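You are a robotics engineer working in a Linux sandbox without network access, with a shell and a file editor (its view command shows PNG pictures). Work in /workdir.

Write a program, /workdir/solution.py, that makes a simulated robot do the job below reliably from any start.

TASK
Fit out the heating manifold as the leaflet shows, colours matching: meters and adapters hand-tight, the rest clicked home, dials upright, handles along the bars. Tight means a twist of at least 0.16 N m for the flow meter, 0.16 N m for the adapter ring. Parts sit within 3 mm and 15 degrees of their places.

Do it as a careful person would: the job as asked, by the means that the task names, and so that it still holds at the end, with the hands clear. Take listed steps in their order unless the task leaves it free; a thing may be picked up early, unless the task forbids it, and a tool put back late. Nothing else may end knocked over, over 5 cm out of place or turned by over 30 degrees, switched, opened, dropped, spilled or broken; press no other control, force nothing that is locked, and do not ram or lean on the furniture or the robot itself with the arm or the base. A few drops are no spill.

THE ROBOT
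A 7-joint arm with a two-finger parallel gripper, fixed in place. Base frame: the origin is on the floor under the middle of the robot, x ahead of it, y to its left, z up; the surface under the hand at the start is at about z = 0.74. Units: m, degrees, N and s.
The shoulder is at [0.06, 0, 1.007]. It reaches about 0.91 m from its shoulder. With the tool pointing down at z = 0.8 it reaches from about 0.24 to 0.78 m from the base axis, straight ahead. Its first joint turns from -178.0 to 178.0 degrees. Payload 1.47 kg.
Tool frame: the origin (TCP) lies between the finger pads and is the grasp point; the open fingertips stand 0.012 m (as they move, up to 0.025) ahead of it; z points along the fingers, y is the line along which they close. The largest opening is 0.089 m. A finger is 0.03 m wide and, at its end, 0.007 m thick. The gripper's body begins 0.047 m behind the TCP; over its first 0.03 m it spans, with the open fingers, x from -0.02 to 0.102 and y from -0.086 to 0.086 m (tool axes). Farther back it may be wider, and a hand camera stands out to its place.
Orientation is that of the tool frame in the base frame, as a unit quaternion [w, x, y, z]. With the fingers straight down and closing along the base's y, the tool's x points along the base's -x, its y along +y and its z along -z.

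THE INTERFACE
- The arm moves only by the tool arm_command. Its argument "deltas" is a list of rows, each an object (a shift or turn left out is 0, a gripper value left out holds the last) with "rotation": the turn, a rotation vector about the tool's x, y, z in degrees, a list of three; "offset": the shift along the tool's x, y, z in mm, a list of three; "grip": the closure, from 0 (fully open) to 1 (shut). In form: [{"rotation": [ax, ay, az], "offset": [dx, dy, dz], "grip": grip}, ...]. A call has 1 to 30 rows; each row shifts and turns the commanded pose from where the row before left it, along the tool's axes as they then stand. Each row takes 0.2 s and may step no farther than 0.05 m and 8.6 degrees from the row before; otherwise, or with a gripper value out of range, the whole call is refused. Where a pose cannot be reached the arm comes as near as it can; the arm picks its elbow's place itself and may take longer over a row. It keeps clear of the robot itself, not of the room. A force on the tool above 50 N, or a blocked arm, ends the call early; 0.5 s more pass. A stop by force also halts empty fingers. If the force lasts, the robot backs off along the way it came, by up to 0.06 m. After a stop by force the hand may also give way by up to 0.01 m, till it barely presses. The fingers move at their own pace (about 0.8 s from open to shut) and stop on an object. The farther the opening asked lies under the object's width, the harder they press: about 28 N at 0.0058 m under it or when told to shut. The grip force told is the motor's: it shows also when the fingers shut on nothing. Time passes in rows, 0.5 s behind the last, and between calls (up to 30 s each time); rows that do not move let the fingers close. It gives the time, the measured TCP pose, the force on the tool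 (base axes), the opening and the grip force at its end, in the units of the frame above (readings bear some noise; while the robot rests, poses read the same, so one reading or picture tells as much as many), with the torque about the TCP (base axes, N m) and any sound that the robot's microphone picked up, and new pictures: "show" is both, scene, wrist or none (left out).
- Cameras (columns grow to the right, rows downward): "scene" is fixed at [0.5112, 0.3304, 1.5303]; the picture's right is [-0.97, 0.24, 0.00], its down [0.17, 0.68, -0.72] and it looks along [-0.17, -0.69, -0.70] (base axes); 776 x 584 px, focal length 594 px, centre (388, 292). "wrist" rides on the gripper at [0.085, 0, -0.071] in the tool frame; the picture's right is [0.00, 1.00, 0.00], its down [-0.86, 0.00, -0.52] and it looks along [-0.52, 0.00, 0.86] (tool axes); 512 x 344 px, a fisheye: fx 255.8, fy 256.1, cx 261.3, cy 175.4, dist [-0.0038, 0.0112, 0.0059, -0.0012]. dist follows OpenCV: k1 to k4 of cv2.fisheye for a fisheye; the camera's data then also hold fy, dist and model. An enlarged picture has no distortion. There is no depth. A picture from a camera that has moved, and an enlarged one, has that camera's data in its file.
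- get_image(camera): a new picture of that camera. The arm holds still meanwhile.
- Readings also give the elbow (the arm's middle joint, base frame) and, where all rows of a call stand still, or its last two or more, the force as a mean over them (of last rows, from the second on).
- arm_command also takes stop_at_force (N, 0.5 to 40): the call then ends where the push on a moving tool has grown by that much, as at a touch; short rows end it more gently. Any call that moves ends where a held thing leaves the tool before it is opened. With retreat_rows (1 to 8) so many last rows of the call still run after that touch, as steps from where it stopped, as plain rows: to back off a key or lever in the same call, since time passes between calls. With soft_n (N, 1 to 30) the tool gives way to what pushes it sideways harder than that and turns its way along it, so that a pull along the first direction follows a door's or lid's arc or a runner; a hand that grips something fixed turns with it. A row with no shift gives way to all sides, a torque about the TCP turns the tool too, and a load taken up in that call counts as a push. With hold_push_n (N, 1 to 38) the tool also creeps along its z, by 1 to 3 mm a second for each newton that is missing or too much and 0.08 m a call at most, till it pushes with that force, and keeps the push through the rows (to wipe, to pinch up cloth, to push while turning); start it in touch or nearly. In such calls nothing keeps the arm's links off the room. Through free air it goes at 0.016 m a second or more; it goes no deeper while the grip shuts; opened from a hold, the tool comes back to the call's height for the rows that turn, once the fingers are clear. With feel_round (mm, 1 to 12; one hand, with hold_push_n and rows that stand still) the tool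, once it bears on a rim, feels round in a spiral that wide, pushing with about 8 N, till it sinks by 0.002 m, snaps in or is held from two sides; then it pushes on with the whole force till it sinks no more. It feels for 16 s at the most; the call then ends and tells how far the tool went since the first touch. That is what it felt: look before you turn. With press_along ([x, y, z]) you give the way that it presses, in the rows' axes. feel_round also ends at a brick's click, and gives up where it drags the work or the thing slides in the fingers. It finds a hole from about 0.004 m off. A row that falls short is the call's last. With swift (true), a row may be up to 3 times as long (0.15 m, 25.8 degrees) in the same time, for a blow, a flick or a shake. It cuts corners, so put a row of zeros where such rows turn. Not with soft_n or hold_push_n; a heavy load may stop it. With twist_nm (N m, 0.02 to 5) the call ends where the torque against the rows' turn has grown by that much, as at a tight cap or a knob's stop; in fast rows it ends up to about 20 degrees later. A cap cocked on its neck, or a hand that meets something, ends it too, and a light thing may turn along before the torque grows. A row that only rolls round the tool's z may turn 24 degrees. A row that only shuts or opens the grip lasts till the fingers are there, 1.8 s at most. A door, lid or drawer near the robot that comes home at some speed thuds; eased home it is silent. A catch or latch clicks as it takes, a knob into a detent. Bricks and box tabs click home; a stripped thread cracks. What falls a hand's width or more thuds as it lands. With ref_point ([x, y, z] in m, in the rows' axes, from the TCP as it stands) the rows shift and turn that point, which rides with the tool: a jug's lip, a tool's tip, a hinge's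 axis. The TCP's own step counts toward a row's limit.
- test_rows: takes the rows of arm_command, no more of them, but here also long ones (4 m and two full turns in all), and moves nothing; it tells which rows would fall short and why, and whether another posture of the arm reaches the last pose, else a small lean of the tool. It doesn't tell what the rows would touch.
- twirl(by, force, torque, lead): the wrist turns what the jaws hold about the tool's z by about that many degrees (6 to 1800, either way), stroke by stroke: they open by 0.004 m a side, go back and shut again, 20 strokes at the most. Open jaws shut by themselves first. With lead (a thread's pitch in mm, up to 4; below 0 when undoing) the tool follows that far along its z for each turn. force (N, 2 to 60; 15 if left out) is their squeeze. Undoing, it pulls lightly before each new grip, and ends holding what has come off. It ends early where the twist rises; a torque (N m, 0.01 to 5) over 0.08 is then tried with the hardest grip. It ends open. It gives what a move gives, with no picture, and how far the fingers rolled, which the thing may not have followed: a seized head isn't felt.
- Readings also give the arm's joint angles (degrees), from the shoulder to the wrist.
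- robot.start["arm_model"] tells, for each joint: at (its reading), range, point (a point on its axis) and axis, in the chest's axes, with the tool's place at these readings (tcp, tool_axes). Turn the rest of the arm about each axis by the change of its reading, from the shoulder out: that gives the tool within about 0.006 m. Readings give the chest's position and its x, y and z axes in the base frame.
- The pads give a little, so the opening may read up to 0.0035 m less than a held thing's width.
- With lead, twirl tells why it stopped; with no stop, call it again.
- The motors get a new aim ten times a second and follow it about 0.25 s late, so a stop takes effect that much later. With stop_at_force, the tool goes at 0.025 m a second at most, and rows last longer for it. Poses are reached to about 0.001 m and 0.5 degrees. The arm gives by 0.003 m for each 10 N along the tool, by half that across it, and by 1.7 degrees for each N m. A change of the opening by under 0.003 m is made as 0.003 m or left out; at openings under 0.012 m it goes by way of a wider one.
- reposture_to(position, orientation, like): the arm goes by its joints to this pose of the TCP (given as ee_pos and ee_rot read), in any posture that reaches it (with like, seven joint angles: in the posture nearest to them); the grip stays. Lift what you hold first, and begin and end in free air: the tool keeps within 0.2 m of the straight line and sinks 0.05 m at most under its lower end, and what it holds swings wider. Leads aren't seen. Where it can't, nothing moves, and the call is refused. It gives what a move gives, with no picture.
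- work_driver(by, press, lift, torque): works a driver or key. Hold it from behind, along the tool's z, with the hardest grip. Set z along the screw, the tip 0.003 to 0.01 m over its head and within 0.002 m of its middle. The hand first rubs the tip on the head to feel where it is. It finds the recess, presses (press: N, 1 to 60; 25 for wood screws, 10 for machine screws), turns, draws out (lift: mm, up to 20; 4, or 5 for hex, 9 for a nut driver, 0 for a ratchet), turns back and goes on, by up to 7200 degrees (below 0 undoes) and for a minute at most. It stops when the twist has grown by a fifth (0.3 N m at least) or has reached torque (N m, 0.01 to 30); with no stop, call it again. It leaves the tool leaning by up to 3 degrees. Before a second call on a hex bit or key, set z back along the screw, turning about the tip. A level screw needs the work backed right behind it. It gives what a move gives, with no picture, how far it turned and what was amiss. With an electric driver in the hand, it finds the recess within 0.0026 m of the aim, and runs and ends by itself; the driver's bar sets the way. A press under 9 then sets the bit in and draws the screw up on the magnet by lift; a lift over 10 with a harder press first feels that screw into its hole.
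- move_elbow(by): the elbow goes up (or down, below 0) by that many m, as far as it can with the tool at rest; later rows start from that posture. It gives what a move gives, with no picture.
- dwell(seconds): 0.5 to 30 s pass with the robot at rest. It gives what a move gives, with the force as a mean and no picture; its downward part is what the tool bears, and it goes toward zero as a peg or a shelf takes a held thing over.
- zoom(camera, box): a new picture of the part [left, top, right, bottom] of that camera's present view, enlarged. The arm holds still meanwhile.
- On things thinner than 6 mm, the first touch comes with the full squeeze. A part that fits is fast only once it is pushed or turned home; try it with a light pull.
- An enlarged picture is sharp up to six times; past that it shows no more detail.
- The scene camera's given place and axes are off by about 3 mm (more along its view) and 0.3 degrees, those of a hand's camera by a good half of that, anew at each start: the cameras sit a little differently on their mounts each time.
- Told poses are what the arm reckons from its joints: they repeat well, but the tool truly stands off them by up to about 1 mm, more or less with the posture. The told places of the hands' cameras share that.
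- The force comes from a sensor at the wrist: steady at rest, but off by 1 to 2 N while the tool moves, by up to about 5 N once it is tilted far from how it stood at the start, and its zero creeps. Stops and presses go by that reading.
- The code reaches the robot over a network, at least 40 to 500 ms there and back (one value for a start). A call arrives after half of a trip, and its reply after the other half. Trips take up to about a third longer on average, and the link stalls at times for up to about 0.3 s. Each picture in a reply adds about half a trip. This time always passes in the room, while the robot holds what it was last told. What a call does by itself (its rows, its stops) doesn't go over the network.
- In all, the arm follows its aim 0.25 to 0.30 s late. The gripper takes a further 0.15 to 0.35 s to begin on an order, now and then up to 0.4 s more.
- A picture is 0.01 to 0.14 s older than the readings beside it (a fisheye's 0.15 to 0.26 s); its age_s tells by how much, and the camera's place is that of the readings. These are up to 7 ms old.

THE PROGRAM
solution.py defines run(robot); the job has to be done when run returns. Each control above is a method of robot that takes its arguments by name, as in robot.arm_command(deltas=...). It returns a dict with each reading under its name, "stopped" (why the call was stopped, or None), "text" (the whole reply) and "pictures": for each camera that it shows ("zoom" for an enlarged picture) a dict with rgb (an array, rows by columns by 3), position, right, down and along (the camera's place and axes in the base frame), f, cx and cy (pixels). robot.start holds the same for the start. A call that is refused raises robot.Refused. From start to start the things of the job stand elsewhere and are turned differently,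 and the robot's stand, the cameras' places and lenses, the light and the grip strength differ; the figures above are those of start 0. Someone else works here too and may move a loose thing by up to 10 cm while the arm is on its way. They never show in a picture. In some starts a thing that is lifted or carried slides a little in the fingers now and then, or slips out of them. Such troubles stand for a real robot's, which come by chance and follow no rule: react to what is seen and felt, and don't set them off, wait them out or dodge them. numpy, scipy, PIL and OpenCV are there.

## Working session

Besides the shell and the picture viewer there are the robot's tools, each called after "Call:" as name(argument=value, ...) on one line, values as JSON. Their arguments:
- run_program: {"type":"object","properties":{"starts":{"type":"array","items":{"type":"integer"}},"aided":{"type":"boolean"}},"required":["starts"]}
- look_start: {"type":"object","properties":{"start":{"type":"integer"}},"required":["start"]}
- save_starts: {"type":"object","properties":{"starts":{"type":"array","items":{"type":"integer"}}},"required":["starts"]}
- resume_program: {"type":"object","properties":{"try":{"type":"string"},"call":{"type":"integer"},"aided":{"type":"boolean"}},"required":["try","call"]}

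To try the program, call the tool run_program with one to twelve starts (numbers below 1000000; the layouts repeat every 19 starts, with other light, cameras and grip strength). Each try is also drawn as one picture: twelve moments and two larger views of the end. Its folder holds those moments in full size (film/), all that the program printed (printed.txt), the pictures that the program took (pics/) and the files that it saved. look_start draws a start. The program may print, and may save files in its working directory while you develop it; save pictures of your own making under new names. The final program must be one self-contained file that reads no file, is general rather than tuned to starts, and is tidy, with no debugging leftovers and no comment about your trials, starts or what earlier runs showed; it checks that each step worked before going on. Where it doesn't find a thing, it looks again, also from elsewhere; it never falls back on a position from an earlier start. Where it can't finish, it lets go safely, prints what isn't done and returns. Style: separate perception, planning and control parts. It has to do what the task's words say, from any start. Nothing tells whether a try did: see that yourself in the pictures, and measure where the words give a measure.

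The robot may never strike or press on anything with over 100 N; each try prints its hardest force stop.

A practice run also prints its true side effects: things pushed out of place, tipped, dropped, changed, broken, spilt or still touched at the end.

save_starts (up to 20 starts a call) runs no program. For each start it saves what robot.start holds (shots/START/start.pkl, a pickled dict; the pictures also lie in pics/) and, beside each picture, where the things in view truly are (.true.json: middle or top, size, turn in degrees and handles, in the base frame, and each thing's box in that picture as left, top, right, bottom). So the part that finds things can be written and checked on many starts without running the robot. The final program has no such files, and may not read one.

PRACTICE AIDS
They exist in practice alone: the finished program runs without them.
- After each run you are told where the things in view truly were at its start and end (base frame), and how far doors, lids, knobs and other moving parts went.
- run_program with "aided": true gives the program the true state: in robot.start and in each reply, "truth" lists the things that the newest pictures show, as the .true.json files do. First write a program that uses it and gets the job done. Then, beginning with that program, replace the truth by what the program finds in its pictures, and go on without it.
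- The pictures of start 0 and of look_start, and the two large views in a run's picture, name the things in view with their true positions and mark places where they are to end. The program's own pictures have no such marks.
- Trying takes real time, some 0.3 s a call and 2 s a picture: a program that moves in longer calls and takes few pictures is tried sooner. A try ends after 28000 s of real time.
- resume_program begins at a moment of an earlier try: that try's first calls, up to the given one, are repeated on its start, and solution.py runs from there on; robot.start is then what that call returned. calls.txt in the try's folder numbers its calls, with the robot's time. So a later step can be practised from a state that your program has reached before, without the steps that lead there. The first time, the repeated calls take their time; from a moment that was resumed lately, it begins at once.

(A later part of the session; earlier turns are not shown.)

```bash
cd /workdir && cat src/c_perception.py
```

```text
# =============================================================================
# Perception
# =============================================================================

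class View:
    """A picture, the camera that took it, and what is known to block its sight."""

    def __init__(self, picture, mount=np.eye(4), grey=None, screens=()):
        self.rgb = np.asarray(picture["rgb"], np.float32)
        self.told = np.eye(4)
        axes = np.array([picture["right"], picture["down"], picture["along"]], float).T
        self.told[:3, :3] = Rotation.from_matrix(axes).as_matrix()
        self.told[:3, 3] = 1000 * np.asarray(picture["position"])
        self.pose = self.told @ mount
        self.focal = np.array([picture["f"], picture.get("fy") or picture["f"]])
        self.centre = np.array([picture["cx"], picture["cy"]]) - 0.5
        self.fisheye = picture.get("dist")
        self.screens = list(screens)
        self.known_slopes = {}
        self.grey = np.median(self.rgb[::4, ::4].reshape(-1, 3), 0) if grey is None else grey

    @property
    def eye(self):
        return self.pose[:3, 3]

    def bent(self, angle):
        return angle * np.polyval([*self.fisheye[::-1], 1], angle ** 2)

    def pixels(self, local):
        """Where points given in the camera's frame show."""
        if self.fisheye is None:
            return self.centre + self.focal * local[..., :2] / np.maximum(local[..., 2:], 1e-3)
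        off = norm(local[..., :2], axis=-1, keepdims=True) + 1e-9
        return self.centre + self.focal * local[..., :2] / off * self.bent(np.arctan2(off, local[..., 2:]))

    def project(self, points):
        return self.pixels(mapped(inv(self.pose), points))

    def on_level(self, pixels, height):
        """The points at that height which the pixels look at."""
        flat = (pixels - self.centre) / self.focal
        ahead = np.ones_like(flat[..., :1])
        if self.fisheye is not None:
            angles = np.linspace(0, 1.5, 200)
            angle = np.interp(norm(flat, axis=-1, keepdims=True), self.bent(angles), angles)
            flat, ahead = unit(flat) * np.sin(angle), np.cos(angle)
        rays = np.concatenate([flat, ahead], -1) @ self.pose[:3, :3].T
        return self.eye + rays * (height - self.eye[2]) / np.minimum(rays[..., 2:], -0.02)

    def contains(self, pixels, margin=2):
        return ((pixels > margin) & (pixels < np.array(self.rgb.shape[1::-1]) - 1 - margin)).all(-1)

    @staticmethod
    def sample(image, pixels):
        """Interpolates an image at a two-dimensional array of pixels."""
        return cv2.remap(image, pixels.astype(np.float32), None, cv2.INTER_LINEAR, borderValue=0)

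    @cached_property
    def balanced(self):
        """The picture with the table's grey at 1."""
        return cv2.GaussianBlur((self.rgb + 2) / (self.grey + 2).astype(np.float32), (0, 0), 0.6)

    def shows(self, points):
        """Whether each point lies in the picture with nothing known in front of it."""
        shown = self.contains(self.project(points), 4)
        for screen in self.screens:
            shown &= ~screen.hides(points, self.eye)
        return shown

    def slopes(self, scale):
        """The products xx, xy and yy of the picture's slopes per mm, for things of `scale` pixels a mm."""
        scale = 1.25 ** np.round(np.log(scale) / np.log(1.25))
        if scale not in self.known_slopes:
            smooth = cv2.GaussianBlur(self.balanced, (0, 0), 0.25 * scale)
            y, x = (slope * scale / (smooth.mean(2, keepdims=True) + 0.4) for slope in np.gradient(smooth, axis=(0, 1)))
            products = np.stack([(x * x).sum(2), (x * y).sum(2), (y * y).sum(2)], -1).astype(np.float32)
            self.known_slopes[scale] = cv2.GaussianBlur(products, (0, 0), 0.4 * scale)
        return self.known_slopes[scale]

    @cached_property
    def colours(self):
        """For each of COLOURS, how much each pixel looks like it, from 0 to 1."""
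        hue, saturation, value = cv2.split(cv2.cvtColor(self.balanced, cv2.COLOR_RGB2HSV))
        lit = ramp(value, 0.1, 0.2)

        def tint(middle, width, least):
            return ramp(np.abs(wrap(hue - middle)), width + 5, width) * ramp(saturation, least - 0.1, least + 0.1) * lit

        pixel = (self.eye[2] - TABLE) / self.focal[0]
        small = cv2.resize(np.clip(100 * value, 60, 135).astype(np.uint8), None, fx=pixel / 5, fy=pixel / 5, interpolation=cv2.INTER_AREA)
        ground = cv2.resize(cv2.medianBlur(small, 21), value.shape[::-1]).astype(np.float32) / 100
        plain = ramp(saturation, 0.35, 0.22)
        ridge = value / cv2.GaussianBlur(value, (0, 0), 2.5 / pixel)
        return np.stack([tint(0, 10, 0.42), tint(25, 7, 0.55), tint(45, 8, 0.48), tint(135, 28, 0.24),
                         tint(220, 15, 0.42), tint(270, 20, 0.28), plain * ramp(value / ground, 1.0, 1.2),
                         ramp(saturation, 0.5, 0.35) * ramp(value / ground, 0.85, 0.65), plain * ramp(ridge, 0.95, 1.15)]).astype(np.float32)


def colour_match(view, evidence, shape, poses, most=400):
    """For each pose, the seen area (mm2) of the shape that the evidence speaks for less that
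    which it speaks against, and the whole area that faces the camera."""
    points, normals, areas, colours = (column[:most] for column in shape.skin)
    areas = areas * max(1, len(shape.skin[0]) / most)
    local = inv(view.pose) @ poses
    seen = mapped(local, points)
    facing = areas * np.maximum(0, -(normals @ local[:, :3, :3].swapaxes(1, 2) * unit(seen)).sum(-1))
    pixels = view.pixels(seen)
    votes = np.zeros(facing.shape)
    for colour in np.unique(colours):
        votes[:, colours == colour] = view.sample(evidence[colour], pixels[:, colours == colour])
    return (votes * facing).sum(1), facing.sum(1)


def climb(score, pose, pivot, strides, rounds=4):
    """Moves a pose uphill on `score` in ever smaller strides."""
    strides = np.array(strides, float)
    moves = grid(*[(0, -1, 1) if stride else (0,) for stride in strides])
    place = np.zeros(6)
    for _ in range(rounds):
        for _ in range(8):
            best = np.argmax(score(nudged(pose, place + moves * strides, pivot)))
            place += moves[best] * strides
            if best == 0:
                break
        strides /= 2
    return nudged(pose, place, pivot)


def nearest_edges(view, pixels, normals, gate):
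    """For each pixel, the way along its normal to a strong, near edge, and that edge's strength."""
    steps = np.arange(-2 * gate - 1.5, 2 * gate + 1.6, 0.5)
    profile = view.sample(view.balanced, pixels[:, None] + steps[:, None] * normals[:, None])
    level = (profile[:, 2:] + profile[:, :-2]).mean(-1) / 2 + 0.4
    slope = norm(profile[:, 2:] - profile[:, :-2], axis=-1) / level
    before, here, after = slope[:, :-2], slope[:, 1:-1], slope[:, 2:]
    places = steps[2:-2] + 0.25 * (before - after) / np.minimum(before - 2 * here + after, -1e-6)
    peaks = np.where((here >= before) & (here > after), here, 0)
    best = (np.sqrt(peaks) * np.exp(-0.5 * (steps[2:-2] / gate) ** 2)).argmax(1)[:, None]
    return np.take_along_axis(places, best, 1)[:, 0], np.take_along_axis(peaks, best, 1)[:, 0]


def fit_edges(views, shape, relative, spread, gates=(1.2, 0.8, 0.6, 0.4, 0.4), start=None):
    """Finds the unknowns for which the shape's edges lie on those in the views.

    relative(unknowns, view) is the shape's pose in that camera's frame, and `spread` says how far
    from zero each unknown is expected. Returns them and the share of the edges that were found.
    """
    spread = np.maximum(np.asarray(spread, float), 1e-4)
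    unknowns = np.zeros(len(spread)) if start is None else np.array(start, float)
    found = 0.0
    for gate in gates:
        rows, misses, weights = [], [], []
        for view in views:
            local = relative(unknowns, view)
            points, directions = shape.edges(inv(local)[:3, 3])
            shown = view.shows(mapped(view.pose @ local, points))
            points, directions = points[shown], directions[shown]
            if len(points) < 10:
                continue
            pixels = view.pixels(mapped(local, points))
            normals = unit(view.pixels(mapped(local, points + 0.05 * directions)) - pixels)[:, ::-1] * [1, -1]
            scale = view.focal[0] / np.median(norm(mapped(local, points), axis=1))
            miss, strength = nearest_edges(view, pixels, normals, max(1.0, gate * scale))
            slopes = [((view.pixels(mapped(relative(unknowns + 0.01 * axis, view), points)) - pixels) * normals).sum(1) / 0.01
                      for axis in np.eye(len(spread))]
            noise = max(0.5, 0.15 * scale)
            rows.append(np.array(slopes).T / noise)
            misses.append(miss / noise)
            weights.append(ramp(strength, 0.02, 0.12))
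        if not rows:
            break
        rows, misses, weights = np.concatenate(rows), np.concatenate(misses), np.concatenate(weights)
        step = np.zeros(len(spread))
        for _ in range(4):
            trust = 0.1 * weights / (1 + ((misses - rows @ step) * 0.4 / gate) ** 2)
            step = np.linalg.solve(rows.T * trust @ rows + np.diag(spread ** -2), rows.T * trust @ misses - unknowns / spread ** 2)
        unknowns += step
        found = np.mean((weights > 0.2) & (np.abs(misses - rows @ step) < 2))
    return unknowns, found


def spot_manifold(view):
    """The manifold's rough pose from any view of the bench, and how well it fits, up to about 1."""
    cell = 4.0
    xs, ys = np.arange(-300, 1100, cell), np.arange(-1000, 1000, cell)

    def plan_view(image, height):
        return view.sample(image, view.project(grid(xs, ys, [TABLE + height])).reshape(len(xs), len(ys), 2))

    def stencil(inside, outside):
        return (inside / inside.sum() - outside / outside.sum()).astype(np.float32)

    hue, saturation, _ = cv2.split(cv2.cvtColor(view.balanced, cv2.COLOR_RGB2HSV))
    wood = plan_view((ramp(saturation, 0.1, 0.35) * (np.abs(hue - 38) < 18)).astype(np.float32), 12)
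    brass = (ramp(saturation, 0.55, 0.68) * (np.abs(hue - 43) < 14)).astype(np.float32)
    bosses = [(plan_view(brass, BAR_TOP[FLOW] + 8), PORTS + (VENT_PORT,), FLOW),
              (plan_view(brass, BAR_TOP[RETURN] + 9), PORTS, RETURN)]
    span = np.arange(-64, 65) * cell
    best = (-1.0, None)
    for heading in range(0, 360, 3):
        x, y, _ = mapped(turn(z=-heading), grid(span, span, [0])).T.reshape(3, len(span), len(span))
        off = np.maximum(np.abs(x + 17) - 183, np.abs(y) - 83)
        score = cv2.filter2D(wood, -1, stencil(off < 0, (off > 5) & (off < 30)), borderType=cv2.BORDER_CONSTANT)
        for image, places, bar in bosses:
            off = np.min([np.hypot(x - place, y - bar) for place in places], 0)
            score += 0.4 * cv2.filter2D(image, -1, stencil(off < 12, (off > 18) & (off < 28)), borderType=cv2.BORDER_CONSTANT)
        i, j = np.unravel_index(score.argmax(), score.shape)
        if score[i, j] > best[0]:
            best = (score[i, j], shift(xs[i], ys[j], TABLE) @ turn(z=heading))
    return best[1], best[0]


def calibrate(views, rough):
    """Fits the manifold's pose and the hand camera's true seat on its mount to close views.

    Returns both and the share of the manifold's edges that were found."""
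    spread = np.array([20, 20, 0.6, 0, 0, 5, 4, 4, 5, 0.25, 0.25, 0.25]) + 1e-4

    def relative(unknowns, view):
        return inv(view.told @ motion(unknowns[6:])) @ rough @ motion(unknowns[:6])

    bosses = np.array([lathe.origin + lathe.corners[:, 1].max() * UP for lathe in MANIFOLD.lathes])
    sightings = []
    for view in views:
        hue, saturation, _ = cv2.split(cv2.cvtColor(view.balanced, cv2.COLOR_RGB2HSV))
        evidence = {COLOURS.index("brass"): 2 * (ramp(saturation, 0.4, 0.6) * ramp(np.abs(hue - 46), 12, 7)).astype(np.float32) - 1}

        def score(poses):
            return colour_match(view, evidence, MANIFOLD, poses, 900)[0]

        tries = rough @ motion(grid(np.arange(-18, 19, 3), np.arange(-18, 19, 3), [-5, 5], [0], [0], [-2, 0, 2]))
        seen = tries[score(tries).argmax()]
        seen = climb(score, seen, seen, [2, 2, 4, 0, 0, 1], 3)
        pixels = view.project(mapped(seen, bosses))
        sightings.append((view, pixels, view.contains(pixels)))

    def misses(unknowns):
        return np.concatenate([(view.pixels(mapped(relative(unknowns, view), bosses)) - pixels)[shown].ravel()
                               for view, pixels, shown in sightings] + [unknowns / spread])

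    start = least_squares(misses, np.zeros(12), x_scale=spread, loss="soft_l1").x
    unknowns, found = fit_edges(views, MANIFOLD, relative, spread, (1.0, 0.8, 0.6, 0.5, 0.4, 0.4), start)
    return rough @ motion(unknowns[:6]), motion(unknowns[6:]), found


def find_leaflet(view, manifold):
    """The leaflet's pose, found by the brown plan of the manifold on it, or None."""
    hue, saturation, _ = cv2.split(cv2.cvtColor(view.balanced, cv2.COLOR_RGB2HSV))
    brown = (ramp(saturation, 0.2, 0.4) * ramp(np.abs(hue - 37), 16, 10)).astype(np.float32)
    points = PLAN_PANEL.pose[:3, 3] + grid(np.arange(-94, 95, 6), np.arange(-42, 43, 4), [0])
    off = PLAN_PANEL.distance(points)
    weights = (off < 0.5) / (off < 0.5).sum() - (off > 0.5) / (off > 0.5).sum()
    lean = turn(x=LEAFLET_LEAN)

    def score(stands):
        return view.sample(brown, view.project(mapped(stands @ lean, points))) @ weights

    stands = manifold @ motion(grid(np.arange(-150, 151, 15), np.arange(150, 351, 10), [0], [0], [0], np.arange(-24, 25, 8)))
    stand = stands[score(stands).argmax()]
    stand = climb(score, stand, stand @ shift(x=100), [6, 6, 0, 0, 0, 3])
    if score(stand[None])[0] < 0.3:
        return None
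    steps, _ = fit_edges([view], Shape([], [SHEET, PLAN_PANEL]), lambda steps, view: inv(view.pose) @ stand @ motion(steps) @ lean,
                         [10, 10, 0, 0, 0, 3], (6, 4, 3, 2, 2))
    return stand @ motion(steps) @ lean


def read_actuator_order(view, leaflet):
    """The actuators' colours on the leaflet's plan, from the valve end on, or None."""
    ring = mapped(turn(z=np.arange(0, 360, 15)), [6.0, 0, 0])
    pixels = view.project(mapped(leaflet, np.array([ring + [x, y, 0] for x, y in PLAN_VALVES])))
    shares = {colour: view.sample(view.colours[COLOURS.index(colour)], pixels).mean(1) for colour in ACTUATORS}
    order = max(itertools.permutations(ACTUATORS), key=lambda order: sum(shares[c][i] for i, c in enumerate(order)))
    return order if sum(shares[colour][i] > 0.4 for i, colour in enumerate(order)) >= 2 else None


def edge_match(view, shape, poses):
    """For poses near the first, how well the shape's edges fall on edges of the same direction."""
    points, directions = shape.edges(mapped(inv(poses[0]), view.eye))
    shown = np.flatnonzero(view.shows(mapped(poses[0], points)))
    shown = shown[::len(shown) // 150 + 1]
    if len(shown) < 10:
        return np.zeros(len(poses))
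    points, directions = points[shown], directions[shown]
    x, y = unit(view.project(mapped(poses[0], points + 0.05 * directions)) - view.project(mapped(poses[0], points))).T
    scale = view.focal[0] / norm(poses[0, :3, 3] - view.eye)
    xx, xy, yy = np.moveaxis(view.sample(view.slopes(scale), view.project(mapped(poses, points))), -1, 0)
    strength = np.sqrt(np.maximum((xx - yy) * (y * y - x * x) - 4 * xy * x * y, 0))
    return (strength / (strength + 0.15)).mean(1)


def refined(view, part, pivot, spread, gates=(1.0, 0.6, 0.4, 0.4)):
    """The part moved, in the frame `pivot`, so that its edges fit the view."""
    back = inv(view.pose)
    steps, found = fit_edges([view], part.kind.shape, lambda steps, _: back @ nudged(part.pose, steps, pivot), spread, gates)
    return Part(part.kind, nudged(part.pose, steps, pivot), found)


def with_dial_read(view, part):
    """The part; a thermometer turned so that the coloured field of its dial lies toward its -y."""
    if part.kind not in THERMOMETERS.values():
        return part
    angles = np.arange(0, 360, 4)
    spokes = mapped(part.pose @ turn(z=angles), grid([0], -np.arange(6, 12.1, 1), [part.kind.height]))
    share = view.sample(view.colours[COLOURS.index(part.kind.colour)], view.project(spokes)).mean(1)
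    pull = np.maximum(share - share.max() / 4, 0) @ np.exp(1j * np.radians(angles))
    return Part(part.kind, part.pose @ turn(z=np.angle(pull, deg=True)), part.match)


def find_in_hand(view, part, pinch):
    """The held part, which may have slid or swung about the line between the pads (`pinch`)."""
    steps = np.concatenate([np.zeros((1, 6)), grid(np.arange(-9, 9.1, 1.5), [0], np.arange(-9, 15.1, 1.5), [0], np.arange(-30, 31, 3), [0])])
    poses = nudged(part.pose, steps, pinch)
    area, whole = colour_match(view, view.colours, part.kind.shape, poses)
    scores = edge_match(view, part.kind.shape, poses) + 0.3 * area / whole - 0.002 * norm(steps * [1, 1, 1, 1, 0.4, 1], axis=1)
    starts = [part.pose, poses[scores.argmax()]]
    fits = [refined(view, Part(part.kind, pose), pinch, [1.5, 0.5, 1.5, 1.0, 3, 1.0]) for pose in starts]
    return fits[1] if fits[1].match > fits[0].match + 0.03 else fits[0]


def find_seated(view, part):
    """The part where it stands on its seat's axis, at or above the given pose."""
    poses = part.pose @ shift(z=np.arange(0, 16, 0.5))
    return refined(view, Part(part.kind, poses[edge_match(view, part.kind.shape, poses).argmax()]), part.pose, [0.3, 0.3, 2, 1.5, 1.5, 2])


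def refit_manifold(view, manifold):
    """The manifold's pose as the arm reckons it in its present posture."""
    back = inv(view.pose)
    steps, found = fit_edges([view], MANIFOLD, lambda steps, _: back @ manifold @ motion(steps), [0.8, 0.8, 0.2, 0, 0, 0], (0.8, 0.6, 0.4, 0.4))
    return manifold @ motion(steps) if found > 0.5 else manifold


class PartFinder:
    """Finds loose parts in one view by matching their models to its colours and edges."""
    CELL = 4.0

    def __init__(self, view, manifold):
        self.view = view
        self.woodwork = [block.at(manifold) for block in WOODWORK]
        height, width = view.rgb.shape[:2]
        coarse = grid(np.arange(1.5, height, 4), np.arange(1.5, width, 4))[:, ::-1]
        ground = view.on_level(coarse, TABLE + 8)

        def mask(covered):
            covered = cv2.dilate(covered.reshape(-1, (width + 2) // 4).astype(np.uint8), np.ones((2, 2), np.uint8))
            return 1 - cv2.resize(covered, (width, height), interpolation=cv2.INTER_NEAREST).astype(np.float32)

        hidden = (BENCH.at(manifold).distance(ground) > 0) | (view.rgb[1::4, 1::4].max(2).ravel()[:len(ground)] < 4)
        for screen in view.screens:
            hidden |= screen.grown(1.5).hides(ground, view.eye)
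        floor = view.on_level(coarse, TABLE + 0.5)
        self.open = mask(hidden)
        bare = mask(np.any([block.hides(floor, view.eye) for block in self.woodwork], 0))
        self.evidence = (2 * view.colours - 1) * self.open
        for colour in ("brass", "orange", "dark"):
            layer = self.evidence[COLOURS.index(colour)]
            layer *= np.where(layer > 0, 0.3 + 0.7 * bare, 1)

    def score(self, kind, poses, most=400):
        return colour_match(self.view, self.evidence, kind.shape, poses, most)[0]

    def judge(self, part):
        """The area (mm2) that speaks for the part, the area of it that shows, and that area's share of the whole."""
        points, normals, areas, colours = part.kind.shape.skin
        eye = mapped(inv(part.pose), self.view.eye)
        areas = areas * np.maximum(0, (normals * unit(eye - points)).sum(1)) * ~part.kind.shape.hides(points, eye)
        pixels = self.view.project(mapped(part.pose, points))[None]
        votes = np.choose(colours, [self.view.sample(layer, pixels)[0] for layer in self.evidence])
        shown = areas @ self.view.sample(self.open, pixels)[0]
        return areas @ votes, max(shown, 1), shown / areas.sum()

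    def seeds(self, kind):
        """Places on the table round which the kind's colour shows."""
        scale = self.view.focal[0] / (self.view.eye[2] - TABLE) / 4
        evidence = cv2.resize(np.maximum(self.evidence[COLOURS.index(kind.colour)], 0), None, fx=0.25, fy=0.25, interpolation=cv2.INTER_AREA)
        blur, least = (14, 0.01) if kind in THERMOMETERS.values() else (9, 0.08)
        marked = cv2.GaussianBlur(evidence, (0, 0), blur * scale) > least
        pixels = np.argwhere(marked.repeat(2, 0).repeat(2, 1))[:, ::-1] * 2.0
        places = self.view.on_level(pixels, TABLE + kind.anchor)[:, :2]
        return np.unique(np.round(places / self.CELL), axis=0) * self.CELL

    def ground(self, points, inset):
        """The height of the table, or of the woodwork less a border, under each point."""
        heights = np.full(points.shape[:-1], TABLE)
        for block in self.woodwork:
            heights[block.distance(points * [1, 1, 0] + block.pose[2, 3] * UP) < -inset] = block.top
        return heights

    def sunken(self, part, inset):
        points = mapped(part.pose, part.kind.outline)
        return (self.ground(points, inset) - points[:, 2]).max() > 1.5

    def settled(self, part):
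        """The part as it comes to rest where it lies, wholly or partly, on the woodwork."""
        leans = np.zeros(1) if abs(part.pose[2, 2]) > 0.97 else np.arange(-24, 25, 1.0)
        centre = moved_to(part.pivot(), mapped(part.pose, UP * part.kind.anchor))
        poses = nudged(part.pose, np.outer(leans, np.eye(6)[4]), centre)
        points = mapped(poses, part.kind.outline)
        rises = (self.ground(points, 1) - points[..., 2]).max(1)
        return Part(part.kind, shift(z=rises.min()) @ poses[rises.argmin()])

    def fitted(self, part):
        """The part slid and turned on the table to where it fits best."""
        turns = 8.0 if part.kind.shape.blocks or abs(part.pose[2, 2]) < 0.97 else 0.0
        pose = climb(lambda poses: self.score(part.kind, poses), part.pose, part.pivot(), [2, 2, 0, 0, 0, turns], 3)
        return Part(part.kind, pose)

    def sharpened(self, part):
        """The part slid and turned to where its edges fit as well."""
        def score(poses):
            area, whole = colour_match(self.view, self.evidence, part.kind.shape, poses)
            return edge_match(self.view, part.kind.shape, poses) + 0.5 * area / whole

        turns = np.arange(-12, 13, 3) if part.kind.shape.blocks or abs(part.pose[2, 2]) < 0.97 else [0]
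        steps = np.concatenate([np.zeros((1, 6)), grid(np.arange(-3, 4), np.arange(-3, 4), [0], [0], [0], turns)])
        poses = nudged(part.pose, steps, part.pivot())
        return refined(self.view, Part(part.kind, poses[score(poses).argmax()]), part.pivot(), [1, 1, 0, 0, 0, 3], (0.8, 0.6, 0.5))

    def guesses(self, kind):
        """Parts of this kind that might lie in the view, each with the odds of its way of resting."""
        places = self.seeds(kind)
        for lean in kind.rests if len(places) else ():
            headings = np.arange(0, 360, 18) if 0 < lean < 180 or kind.shape.blocks else np.zeros(1)
            poses = shift(places[:, 0], places[:, 1], TABLE)[:, None] @ turn(z=headings) @ kind.resting(lean)
            scores = np.concatenate([self.score(kind, some.reshape(-1, 4, 4), 2600 // (len(headings) + 2))
                                     for some in np.array_split(poses, len(poses) // 100 + 1)]).reshape(poses.shape[:2])
            for _ in range(12):
                place, heading = np.unravel_index(scores.argmax(), scores.shape)
                if scores[place, heading] < 30:
                    break
                scores[np.ix_(norm(places - places[place], axis=1) < 24, np.abs(wrap(headings - headings[heading])) < 100)] = 0
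                yield self.fitted(Part(kind, poses[place, heading])), 1.0 if lean in kind.rests[:2 if kind.lies else 1] else 0.8

    def parts(self):
        """The parts that explain the most of the view without lying in each other."""
        guesses = []
        for part, odds in itertools.chain.from_iterable(self.guesses(kind) for kind in KINDS):
            area, shown, share = self.judge(part)
            if share < 0.3 or area < 0.2 * shown:
                continue
            flat = self.sharpened(part)
            ways = [] if self.sunken(flat, 4) else [(flat, odds)]
            if self.sunken(flat, 1.5):
                ways.append((self.sharpened(self.settled(self.fitted(self.settled(part)))), 0.9 * odds))
            for part, odds in ways:
                area, shown, share = self.judge(part)
                part.match = odds * np.sqrt(max(area, 0) / shown * edge_match(self.view, part.kind.shape, part.pose[None])[0])
                guesses.append((area * part.match ** 2, part, share))
        found = []
        for _, part, share in sorted(guesses, key=lambda guess: -guess[0]):
            if part.match > 0.28 and not any(overlap(part, other) for other, _ in found):
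                found.append((with_dial_read(self.view, part), share))
        return found


def overlap(one, other):
    """Whether two parts would have to lie in each other."""
    if norm(one.middle - other.middle) > 70:
        return False
    points = mapped(one.pose, np.concatenate([block.grown(-3).surface(5) for block in one.kind.hull if block.half.min() > 4]))
    return min(block.distance(points).min() for block in other.obstacles()) < -2


class Bench:
    """All that is known of the workplace."""

    def __init__(self, manifold):
        self.manifold = manifold
        self.leaflet = manifold @ shift(y=200) @ turn(x=LEAFLET_LEAN)
        self.loose, self.fitted = [], []

    def pipework(self):
        return [block.at(self.manifold) for block in PIPEWORK]

    def screens(self):
        """What hides things from a camera, loose parts aside."""
        fitted = [block.at(part.pose) for part in self.fitted for block in part.kind.hull]
        return self.pipework() + fitted + [SHEET.at(self.leaflet).grown(6)]

    def fixtures(self):
        """Blocks that hold all but the parts."""
        stand, rise, run = self.leaflet @ turn(x=-LEAFLET_LEAN), np.sin(np.radians(LEAFLET_LEAN)), np.cos(np.radians(LEAFLET_LEAN))
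        leaflet = [Block.spanning((-215, 215), (up * run - 3, 200), (0, (up + 8) * rise + 2)).at(stand) for up in range(0, 303, 8)]
        return self.pipework() + [block.at(self.manifold) for block in WOODWORK + [BACK_OF_BENCH]] + leaflet

    def of_kind(self, kind):
        return [part for part in self.loose if part.kind is kind]

    def take_in(self, view):
        """Brings the list of loose parts up to date with a view, and returns those plainly seen in it."""
        finder = PartFinder(view, self.manifold)
        found = finder.parts()
        plain = [part for part, share in found if share > 0.6]

        def gone(part):
            if any(overlap(part, new) and (share > 0.85 or new.match > part.match or new.kind is part.kind and share > 0.6)
                   for new, share in found):
                return True
            area, shown, share = finder.judge(part)
            hidden = any(block.hides(part.middle, view.eye) for other in plain for block in other.obstacles())
            return share > 0.6 and area < 0.1 * shown and not hidden

        kept = [part for part in self.loose if not gone(part)]
        plain = [part for part in plain if not any(overlap(part, other) for other in kept)]
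        for part in kept:
            part.age += 1
        self.loose = []
        for kind in KINDS:
            count = kind.count - sum(part.kind is kind for part in self.fitted)
            rivals = sorted((part for part in plain + kept if part.kind is kind), key=lambda part: 0.04 * min(part.age, 2) - part.match)
            self.loose += rivals[:count] + [part for part in rivals[count:] if part.match > 0.4 and part.age < 8]
        return [part for part in plain if part in self.loose]
```

```bash
cd /workdir && cat src/d_planning.py
```

```text
# =============================================================================
# Planning
# =============================================================================

def hand_pose(heading, tilt):
    """The tool pointing down with its x at that heading, its fingers then swung toward it."""
    return turn(z=heading) @ turn(x=180) @ turn(y=tilt)


def heading_of(tool):
    return bearing(tool[..., :3, 1]) + 90


def alike(pose, poses, within):
    """Which poses lie within that many millimetres and degrees of the one."""
    steps = steps_of(inv(pose) @ poses)
    return (norm(steps[..., :3], axis=-1) < within) & (norm(steps[..., 3:], axis=-1) < within)


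@lru_cache(maxsize=None)
def hand_points(*openings):
    """Points on the hand, in the tool's frame, with the fingers at each of these openings."""
    fingers = [block.surface(4 if block.half[2] == 20 else 8) for opening in openings for block in finger_blocks(opening)]
    return np.concatenate(fingers + [block.grown(1).surface(12) for block in HAND_BODY] + [block.grown(4).surface(9) for block in HAND_CAMERA])


@lru_cache(maxsize=None)
def hand_extremes(opening):
    return extremes(hand_points(opening))


class Kinematics:
    """The arm's joints, and the postures in which it is to work."""
    LOWEST = np.array([-170, -70, -45, 12, -115, -60, -166])
    HIGHEST = np.array([170, 110, 45, 146, 115, 140, 166])
    EASE = np.array([1, 1, 0.08, 1, 1, 1, 1])

    def __init__(self, start):
        model, chest = start["arm_model"], np.eye(4)
        chest[:3, :3] = np.transpose(start["chest axes"])
        chest[:3, 3] = 1000 * np.array(start["chest position"])
        self.rest = np.array(model["at"])
        self.points = mapped(chest, 1000 * np.array(model["point"]))
        self.axes = unit(np.array(model["axis"]) @ chest[:3, :3].T)
        self.tool = chest @ motion(np.append(1000 * np.array(model["tcp"]), Rotation.from_matrix(
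            np.transpose(model["tool_axes"])).as_rotvec(degrees=True)))
        self.shoulder = self.points[0]

    def forward(self, joints):
        """For rows of joint angles: the tool's poses, and the joints' places and axes."""
        frame = np.tile(np.eye(4), (len(joints), 1, 1))
        points, axes = [], []
        for point, axis, angles in zip(self.points, self.axes, (joints - self.rest).T):
            points.append(mapped(frame, point))
            axes.append(frame[:, :3, :3] @ axis)
            joint = motion(np.outer(angles, np.append(np.zeros(3), axis)))
            joint[:, :3, 3] = point - joint[:, :3, :3] @ point
            frame = frame @ joint
        return frame @ self.tool, np.stack(points, 1), np.stack(axes, 1)

    def solve(self, tools):
        """Joint angles for the tool's poses, and whether they reach them."""
        azimuth = bearing(tools[:, :3, 3] - self.shoulder)
        joints = np.tile([0.0, 15, 0, 75, 0, 60, 0], (len(tools), 1))
        joints[:, 0], joints[:, 6] = azimuth, wrap(azimuth - heading_of(tools))
        for _ in range(24):
            joints = np.clip(joints, self.LOWEST, self.HIGHEST)
            reached, points, axes = self.forward(joints)
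            askew = np.degrees(np.cross(reached[:, :3, :3], tools[:, :3, :3], axis=1).sum(2) / 2)
            misses = np.concatenate([tools[:, :3, 3] - reached[:, :3, 3], 5 * askew], 1)
            if np.abs(misses).max() < 0.05:
                break
            effects = np.concatenate([np.radians(np.cross(axes, reached[:, None, :3, 3] - points)), 5 * axes], 2)
            eased = effects * self.EASE[:, None]
            step = (eased @ np.linalg.solve(effects.swapaxes(1, 2) @ eased + 0.02 * np.eye(6), misses[..., None]))[..., 0]
            joints += step / np.maximum(1, np.abs(step).max(1, keepdims=True) / 20)
        return np.clip(joints, self.LOWEST, self.HIGHEST), norm(misses, axis=1) < 1

    def underside(self, joints):
        """Points under the wrist and the forearm."""
        _, points, axes = self.forward(joints)
        centres = points[:, 5, None] - axes[:, 4, None] * np.arange(0, 300, 50)[:, None]
        ball = 58 * unit(grid(np.linspace(-1, 1, 5), np.linspace(-1, 1, 5), [-0.5]))
        return (centres[:, :, None] + ball).reshape(len(joints), -1, 3)


class Relief:
    """A map, to the millimetre, of how high things stand on the table."""
    SIZE, CORNER = (1100, 1600), (800, 500)

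    def __init__(self, manifold, blocks):
        self.to_map = shift(*self.CORNER) @ inv(manifold)
        self.heights = np.zeros(self.SIZE, np.uint16)
        self.widened = {}
        for block in sorted(blocks, key=lambda block: block.top):
            corners = mapped(turn(z=np.arange(0, 360, 15)), [1, 0, 0]) if block.round else grid([-1, 1], [-1, 1], [0])[[0, 1, 3, 2]]
            outline = mapped(self.to_map @ block.pose, corners * block.half)[:, :2]
            cv2.fillConvexPoly(self.heights, np.round(16 * outline).astype(np.int32), int(np.ceil(block.top - TABLE)), shift=4)

    def read(self, image, points):
        cells = np.round(mapped(self.to_map, points.reshape(-1, 3))).astype(int)
        return image[np.clip(cells[:, 1], 0, self.SIZE[0] - 1), np.clip(cells[:, 0], 0, self.SIZE[1] - 1)].reshape(points.shape[:-1])

    def lift(self, points, margin):
        """How far each set of points would have to rise to keep that margin from all things."""
        if margin not in self.widened:
            wide = cv2.dilate(self.heights, cv2.getStructuringElement(cv2.MORPH_ELLIPSE, (2 * margin + 1,) * 2))
            self.widened[margin] = np.where(wide > 0, wide + margin, 0).astype(np.uint16)
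        return (TABLE + self.read(self.widened[margin], points) - points[..., 2]).max(-1)

    def free_radius(self, points):
        return self.read(cv2.distanceTransform((self.heights == 0).astype(np.uint8), cv2.DIST_L2, 3), points)


@dataclass
class Grasp:
    """The tool's pose at a part, and how the part then lies between the fingers."""
    tool: np.ndarray
    carried: Part
    hold: Hold
    opening: float
    cost: float
    lean: float = None  # the lean at which the part is to be set down, unless it goes to its seat


class Planner:
    """Chooses grasps, places on the table, viewpoints and routes."""
    HOVER = 80.0
    TILTS = np.arange(-44, 65, 4.0)
    CRAMP = {9: 0.0, 5: 0.7, 3: 2.0, 2: 4.5, 1: 8.0, 0: 16.0}  # what it costs to have only that margin
    EXTRA_MOVE = 4.0

    def __init__(self, kinematics, bench):
        self.kinematics, self.bench = kinematics, bench
        self.joints = np.zeros(7)
        self.shunned, self.favoured = [], None

    def relief(self, without=(), more=()):
        parts = [part for part in self.bench.loose + self.bench.fitted + list(more) if part not in without]
        return Relief(self.bench.manifold, self.bench.fixtures() + [block for part in parts for block in part.obstacles()])

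    def cramp(self, relief, points):
        """The cost of how near each set of points comes to things."""
        costs = np.full(len(points), np.inf)
        left = np.flatnonzero(relief.lift(points, 0) <= 0)
        for margin, cost in self.CRAMP.items():
            clear = relief.lift(points[left], margin) <= 0
            costs[left[clear]] = cost
            left = left[~clear]
        return costs

    def strain(self, relief, tools, rise=HOVER + 30):
        """The cost of the arm's posture at each pose, which it must be able to rise from."""
        joints, reached = self.kinematics.solve(np.concatenate([tools, shift(z=rise) @ tools]))
        joints, reached = joints[:len(tools)], reached.reshape(2, -1).all(0)
        reached &= relief.lift(self.kinematics.underside(joints), 9) <= 0
        costs = (0.002 * np.abs(joints - self.joints).max(1) + ramp(joints[:, 3], 125, 146) + ramp(np.abs(joints[:, 6]), 135, 166)
                 + ramp(np.abs(joints[:, 4]), 50, 115) + 2 * ramp(joints[:, 5], 25, 0) * ramp(np.abs(joints[:, 4]), 10, 50))
        for shunned in self.shunned:
            costs += 3 * alike(shunned, tools, 25)
        return np.where(reached, costs, np.inf)

    def assess(self, relief, tools, openings, costs, part=None):
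        """Adds the costs of the hand's room and of the arm's posture, as far as a pose may still be the best."""
        points = hand_points(*openings)
        fingers = hand_points(max(openings))
        fingers = fingers[fingers[:, 2] > -50][::2]
        order = np.argsort(costs)[:np.isfinite(costs).sum()]
        totals = np.full(len(tools), np.inf)
        for batch in np.array_split(order, len(order) // 150 + 1):
            if not len(batch) or costs[batch[0]] > totals.min():
                break
            sums = costs[batch] + self.cramp(relief, mapped(tools[batch], points))
            for block in part.kind.hull if part else ():
                sums[block.at(part.pose).distance(mapped(tools[batch], fingers)).min(1) < 1.5] = np.inf
            fine = np.isfinite(sums)
            if fine.any():
                totals[batch[fine]] = sums[fine] + self.strain(relief, tools[batch[fine]])
        return totals

    @staticmethod
    def headings(part, hold):
        """The tool's headings at which the fingers close as the hold asks."""
        axis = part.pose[:3, {"x": 0, "y": 1}.get(hold.closing, 2)]
        if hold.closing == "across":
            return np.arange(0, 360, 10.0) if abs(axis[2]) > 0.97 else bearing(axis) + np.array([0, 180])
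        return bearing(axis) + np.array([-90, 90]) if abs(axis[2]) < 0.35 else np.zeros(0)

    @staticmethod
    def stances(kind, carried, width, lean):
        """For parts held so: the tool's best tilt for setting them down at that lean, and its cost."""
        tilts = np.arange(-50, 65.0)
        ups = hand_pose(0, tilts)[:, 2, :3].T
        room = (hand_extremes(width) @ ups).min(0) - (mapped(carried, kind.extremes) @ ups).min(1)
        miss = np.abs(np.degrees(np.arccos(np.clip(carried[:, :3, 2] @ ups, -1, 1))) - lean) / (kind.wobble if lean == 0 else 12)
        if kind.shape.blocks:
            miss += np.degrees(np.abs(carried[:, :3, 0] @ ups)) / 8
        costs = 2 * miss ** 2 + 30 * np.maximum(miss - 1, 0) + 3 * np.maximum(1.5 - room, 0) + (tilts / 50) ** 4
        return tilts[costs.argmin(1)], costs.min(1)

    def pinches(self, part, hold, tilts, lean=None):
        """The tool's poses for taking a part by that hold off a bare table, and their costs.

        With `lean`, it has to be possible to set the part down so."""
        headings = self.headings(part, hold)
        slides = [0] if len(tilts) == 1 else [-11, -6, 0, 6, 11] if len(headings) > 2 else [-11, -8, -4, 0, 4, 8, 11]
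        if not len(headings):
            return np.zeros((0, 4, 4)), np.zeros(0)
        heading, tilt, slide, dip = grid(headings, tilts, slides, np.unique(np.minimum([3.5, 5.5, 7.5, 20], hold.dip))).T
        tools = moved_to(hand_pose(heading, tilt), mapped(part.pose, hold.point)) @ shift(x=slide, z=dip - finger_reach(hold.width))
        costs = hold.cost + 0.012 * slide ** 2 + 7 * (1 / dip - 1 / hold.dip) + (tilt / 50) ** 2
        fine = mapped(tools, hand_extremes(hold.width))[..., 2].min(-1) > TABLE + 1.5
        tools, costs = tools[fine], costs[fine]
        if lean is not None and abs(lean - lean_of(part.pose)) > 20:
            costs += self.stances(part.kind, inv(tools) @ part.pose, hold.width, lean)[1]
        return tools[costs < 15], costs[costs < 15]

    def best_grasp(self, part, relief, hold, tools, costs):
        """The best of these pinches among the things round the part; its cost is infinite if none will do."""
        eyes = (shift(z=self.HOVER) @ tools @ LENS)[:, None, :3, 3]
        costs = costs + 3 * (relief.lift(part.middle + (eyes - part.middle) * np.linspace(0.1, 1, 40)[:, None], 3) > 0)
        if self.favoured is not None:
            costs -= 1.5 * alike(self.favoured, tools, 9)
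        options = []
        for gap, cost in ((8, 0), (5, 0.8), (3, 2.5)):
            opening = min(hold.width + 2 * gap, WIDEST)
            totals = self.assess(relief, tools, (hold.width, opening), costs + cost, part)
            best = totals.argmin()
            options.append(Grasp(tools[best], Part(part.kind, inv(tools[best]) @ part.pose), hold, opening, totals[best]))
            if totals[best] < costs.min() + cost + 1.5:
                break
        return min(options, key=lambda grasp: grasp.cost)

    def seat_costs(self, seat, opening):
        """For the tool's headings at a seat, in steps of 5 degrees on the manifold: the cost of working there."""
        hold = seat.kind.holds[0]
        tools = (seat.pose(self.bench.manifold) @ shift(z=hold.height - hold.dip + finger_reach(hold.width))
                 @ hand_pose(np.arange(0, 360, 5), 0))
        relief = self.relief([part for part in self.bench.fitted if norm(part.pose[:2, 3] - tools[0, :2, 3]) < 10])
        points = hand_points(hold.width, opening)
        points = np.where(points[:, 2:] > 15, points - 4 * UP, points)[np.hypot(points[:, 0], points[:, 1]) > 16]
        return self.cramp(relief, mapped(tools, points)) + self.strain(relief, tools)

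    def seat_heading(self, seat, costs, carried):
        """For parts held so: the tool's best heading on the manifold for fitting them, and its cost."""
        if not seat.kind.facings:
            return np.full(len(carried), 5.0 * costs.argmin()), np.full(len(carried), costs.min())
        headings = np.array(seat.kind.facings) - bearing((hand_pose(0, 0) @ carried)[:, :3, 0])[:, None]
        options = costs[np.round(headings / 5).astype(int) % 72]
        return headings[np.arange(len(carried)), options.argmin(1)], options.min(1)

    def sweep(self, seat, opening):
        """The headings on the manifold between which the tool can turn a part on its seat, the greater first."""
        costs = self.seat_costs(seat, opening)
        ahead = bearing(seat.pose(self.bench.manifold)[:3, 3] - self.kinematics.shoulder) - bearing(self.bench.manifold[:3, 0])
        headings = 5 * np.round(ahead / 5) + np.arange(-150, 151, 5)
        runs = [list(run) for free, run in itertools.groupby(headings, lambda heading: costs[int(heading / 5) % 72] < 4) if free]
        if not runs:
            raise Setback("there is no room to turn it")
        run = max(runs, key=len)
        return run[-1], run[0]

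    def move_for(self, part, seat, relief=None, forward_only=False):
        """The grasp that best brings the part nearer to being fitted, or None.

        It is taken to its seat, or set down more upright, or just shifted to an easier place."""
        kind, now = part.kind, lean_of(part.pose)
        relief = relief or self.relief([part])
        ways = []
        if now < 8:
            tools, costs = self.pinches(part, kind.holds[0], [0])
            at_seat = self.seat_costs(seat, kind.holds[0].width + 8)
            if len(tools):
                ways.append((kind.holds[0], None, tools, costs + self.seat_heading(seat, at_seat, inv(tools) @ part.pose)[1] - at_seat.min()))

        def add_ways(lean, further):
            for hold in kind.holds:
                tools, costs = self.pinches(part, hold, self.TILTS, lean)
                if len(tools):
                    ways.append((hold, lean, tools, costs + further + self.EXTRA_MOVE))

        def best_of(ways, best):
            for hold, lean, tools, costs in sorted(ways, key=lambda way: way[3].min()):
                if costs.min() + 0.5 < (best.cost if best else np.inf):
                    grasp = self.best_grasp(part, relief, hold, tools, costs)
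                    if grasp.cost < (best.cost if best else np.inf):
                        best, grasp.lean = grasp, lean
            return best

        for lean in kind.rests:
            if lean < now - 30 or lean == 0 and now >= 8:
                add_ways(lean, 8 * (lean > 0))
        best = best_of(ways, None)
        ideal = min([costs.min() for *_, costs in ways] + [10])
        if not forward_only and (best is None or best.cost > ideal + self.EXTRA_MOVE):
            ways = []
            add_ways(min(kind.rests, key=lambda lean: abs(lean - now)), ideal)
            best = best_of(ways, best)
        return best

    def spots(self, relief, near):
        """Open places on the table well within reach, the best first, with their costs."""
        spots = mapped(self.bench.manifold, grid(np.arange(-520, 480, 15), np.arange(-255, 100, 15), [0]))
        reach, free = norm((spots - self.kinematics.shoulder)[:, :2], axis=1), relief.free_radius(spots)
        edge = BENCH.at(self.bench.manifold).distance(spots * [1, 1, 0] + UP * TABLE)
        costs = 4 * ramp(free, 95, 40) + norm((spots - near)[:, :2], axis=1) / 250 + ramp(np.abs(reach - 470), 60, 160) + ramp(edge, -100, -70)
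        costs[(free < 42) | (reach < 330) | (reach > 640)] = np.inf
        chosen = []
        while len(chosen) < 12 and np.isfinite(costs.min()):
            chosen.append((spots[costs.argmin()], costs.min()))
            costs[norm(spots - chosen[-1][0], axis=1) < 55] = np.inf
        return chosen

    def lowered(self, carried, width, lean, heading, spot):
        """The tool's poses at which a held part touches the table over a spot at that lean."""
        tilt = self.stances(carried.kind, carried.pose[None], width, lean)[0][0]
        tools = hand_pose(heading, tilt)
        points = np.concatenate([mapped(carried.pose, carried.kind.extremes), hand_extremes(width)])
        lowest = mapped(hand_pose(0, tilt), points)[:, 2].min()
        return moved_to(tools, (spot - mapped(tools, carried.middle)) * [1, 1, 0] + UP * (TABLE - lowest))

    def placing(self, carried, width, lean, seat, near):
        """The tool's pose for setting a held part down where it can best be taken further."""
        relief = self.relief()
        spots = self.spots(relief, near)
        if not spots:
            raise Setback("there is no room on the table")
        headings = np.arange(0, 360, 15.0)
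        tools = np.concatenate([self.lowered(carried, width, lean, headings, spot) for spot, _ in spots])
        costs = self.assess(relief, shift(z=1) @ tools, (width, min(width + 16, WIDEST)), np.repeat([cost for _, cost in spots], len(headings)))
        best = (np.inf, None)
        for index in np.argsort(costs)[:min(30, np.isfinite(costs).sum())]:
            if costs[index] + (self.EXTRA_MOVE + 3.5) * (lean > 0) + 1.5 > best[0]:
                break
            placed = Part(carried.kind, tools[index] @ carried.pose)
            placed.pose = came_to_rest(placed, lean)
            onward = self.move_for(placed, seat, relief, forward_only=True)
            best = min(best, (costs[index] + (onward.cost if onward else 50), tools[index]), key=lambda option: option[0])
        if best[1] is None:
            raise Setback("no place on the table can be reached")
        return best[1]

    def viewpoint(self, target, height, tilts=(21, 35, 50), offsets=(0, 70, 140, 220)):
        """A pose of the tool from which the hand camera looks down on a point."""
        inward = unit((self.kinematics.shoulder - target) * [1, 1, 0])
        rows = grid(bearing(-inward) + np.arange(-90, 91, 30), tilts, offsets)
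        cameras = moved_to(hand_pose(rows[:, 0], rows[:, 1]) @ LENS, target + UP * height + rows[:, 2:] * inward)
        tools = cameras @ inv(LENS)
        seen = mapped(inv(cameras), target)
        relief = self.relief()
        costs = (rows[:, 2] / 60 + np.abs(rows[:, 0] - bearing(-inward)) / 90 + norm(unit(seen)[:, :2] - [0, -0.17], axis=1) * 4
                 + self.strain(relief, tools, 0) + np.where(relief.lift(mapped(tools, hand_points(WIDEST)), 15) > 0, np.inf, 0))
        if not np.isfinite(costs.min()):
            raise Setback("the place cannot be looked at")
        return tools[costs.argmin()]

    def route(self, start, goal, openings, carried=None):
        """Poses that lead from straight above the start to straight above the goal, clear of everything."""
        target, reached = self.kinematics.solve(goal[None])
        if not reached[0]:
            raise Setback("the place is out of reach")
        shares = np.linspace(0, 1, 121)[:, None]
        joints = self.joints + shares * (target - self.joints)
        poses = self.kinematics.forward(joints)[0]
        poses = poses @ motion((1 - shares) * steps_of(inv(poses[0]) @ start) + shares * steps_of(inv(poses[-1]) @ goal))
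        points = hand_points(*openings)
        if carried:
            points = np.concatenate([points, mapped(carried.pose, carried.kind.outline)])
        points = np.concatenate([mapped(poses, points), self.kinematics.underside(joints)], 1)
        heights = poses[:, 2, 3] + np.maximum(self.relief().lift(points, 15), TABLE + 75 - points[..., 2].min(1))
        heights[[0, -1]] = np.maximum(heights[[0, -1]], poses[[0, -1], 2, 3])
        heights[0], heights[-1] = heights[:4].max(), heights[-4:].max()
        hull = ConvexHull(np.concatenate([np.stack([shares[:, 0], heights], 1), [[0, 0], [1, 0]]]))
        knots = np.sort(hull.vertices[hull.vertices < len(shares)])
        poses[:, 2, 3] = np.interp(shares[:, 0], shares[knots, 0], heights[knots])
        return poses


def came_to_rest(part, lean):
    """The pose that a part takes on the table when it is let go near that lean."""
    pose = nudged(part.pose, [0, 0, 0, 0, lean - lean_of(part.pose), 0], part.pivot())
    return shift(z=TABLE - mapped(pose, part.kind.outline)[:, 2].min()) @ pose
```

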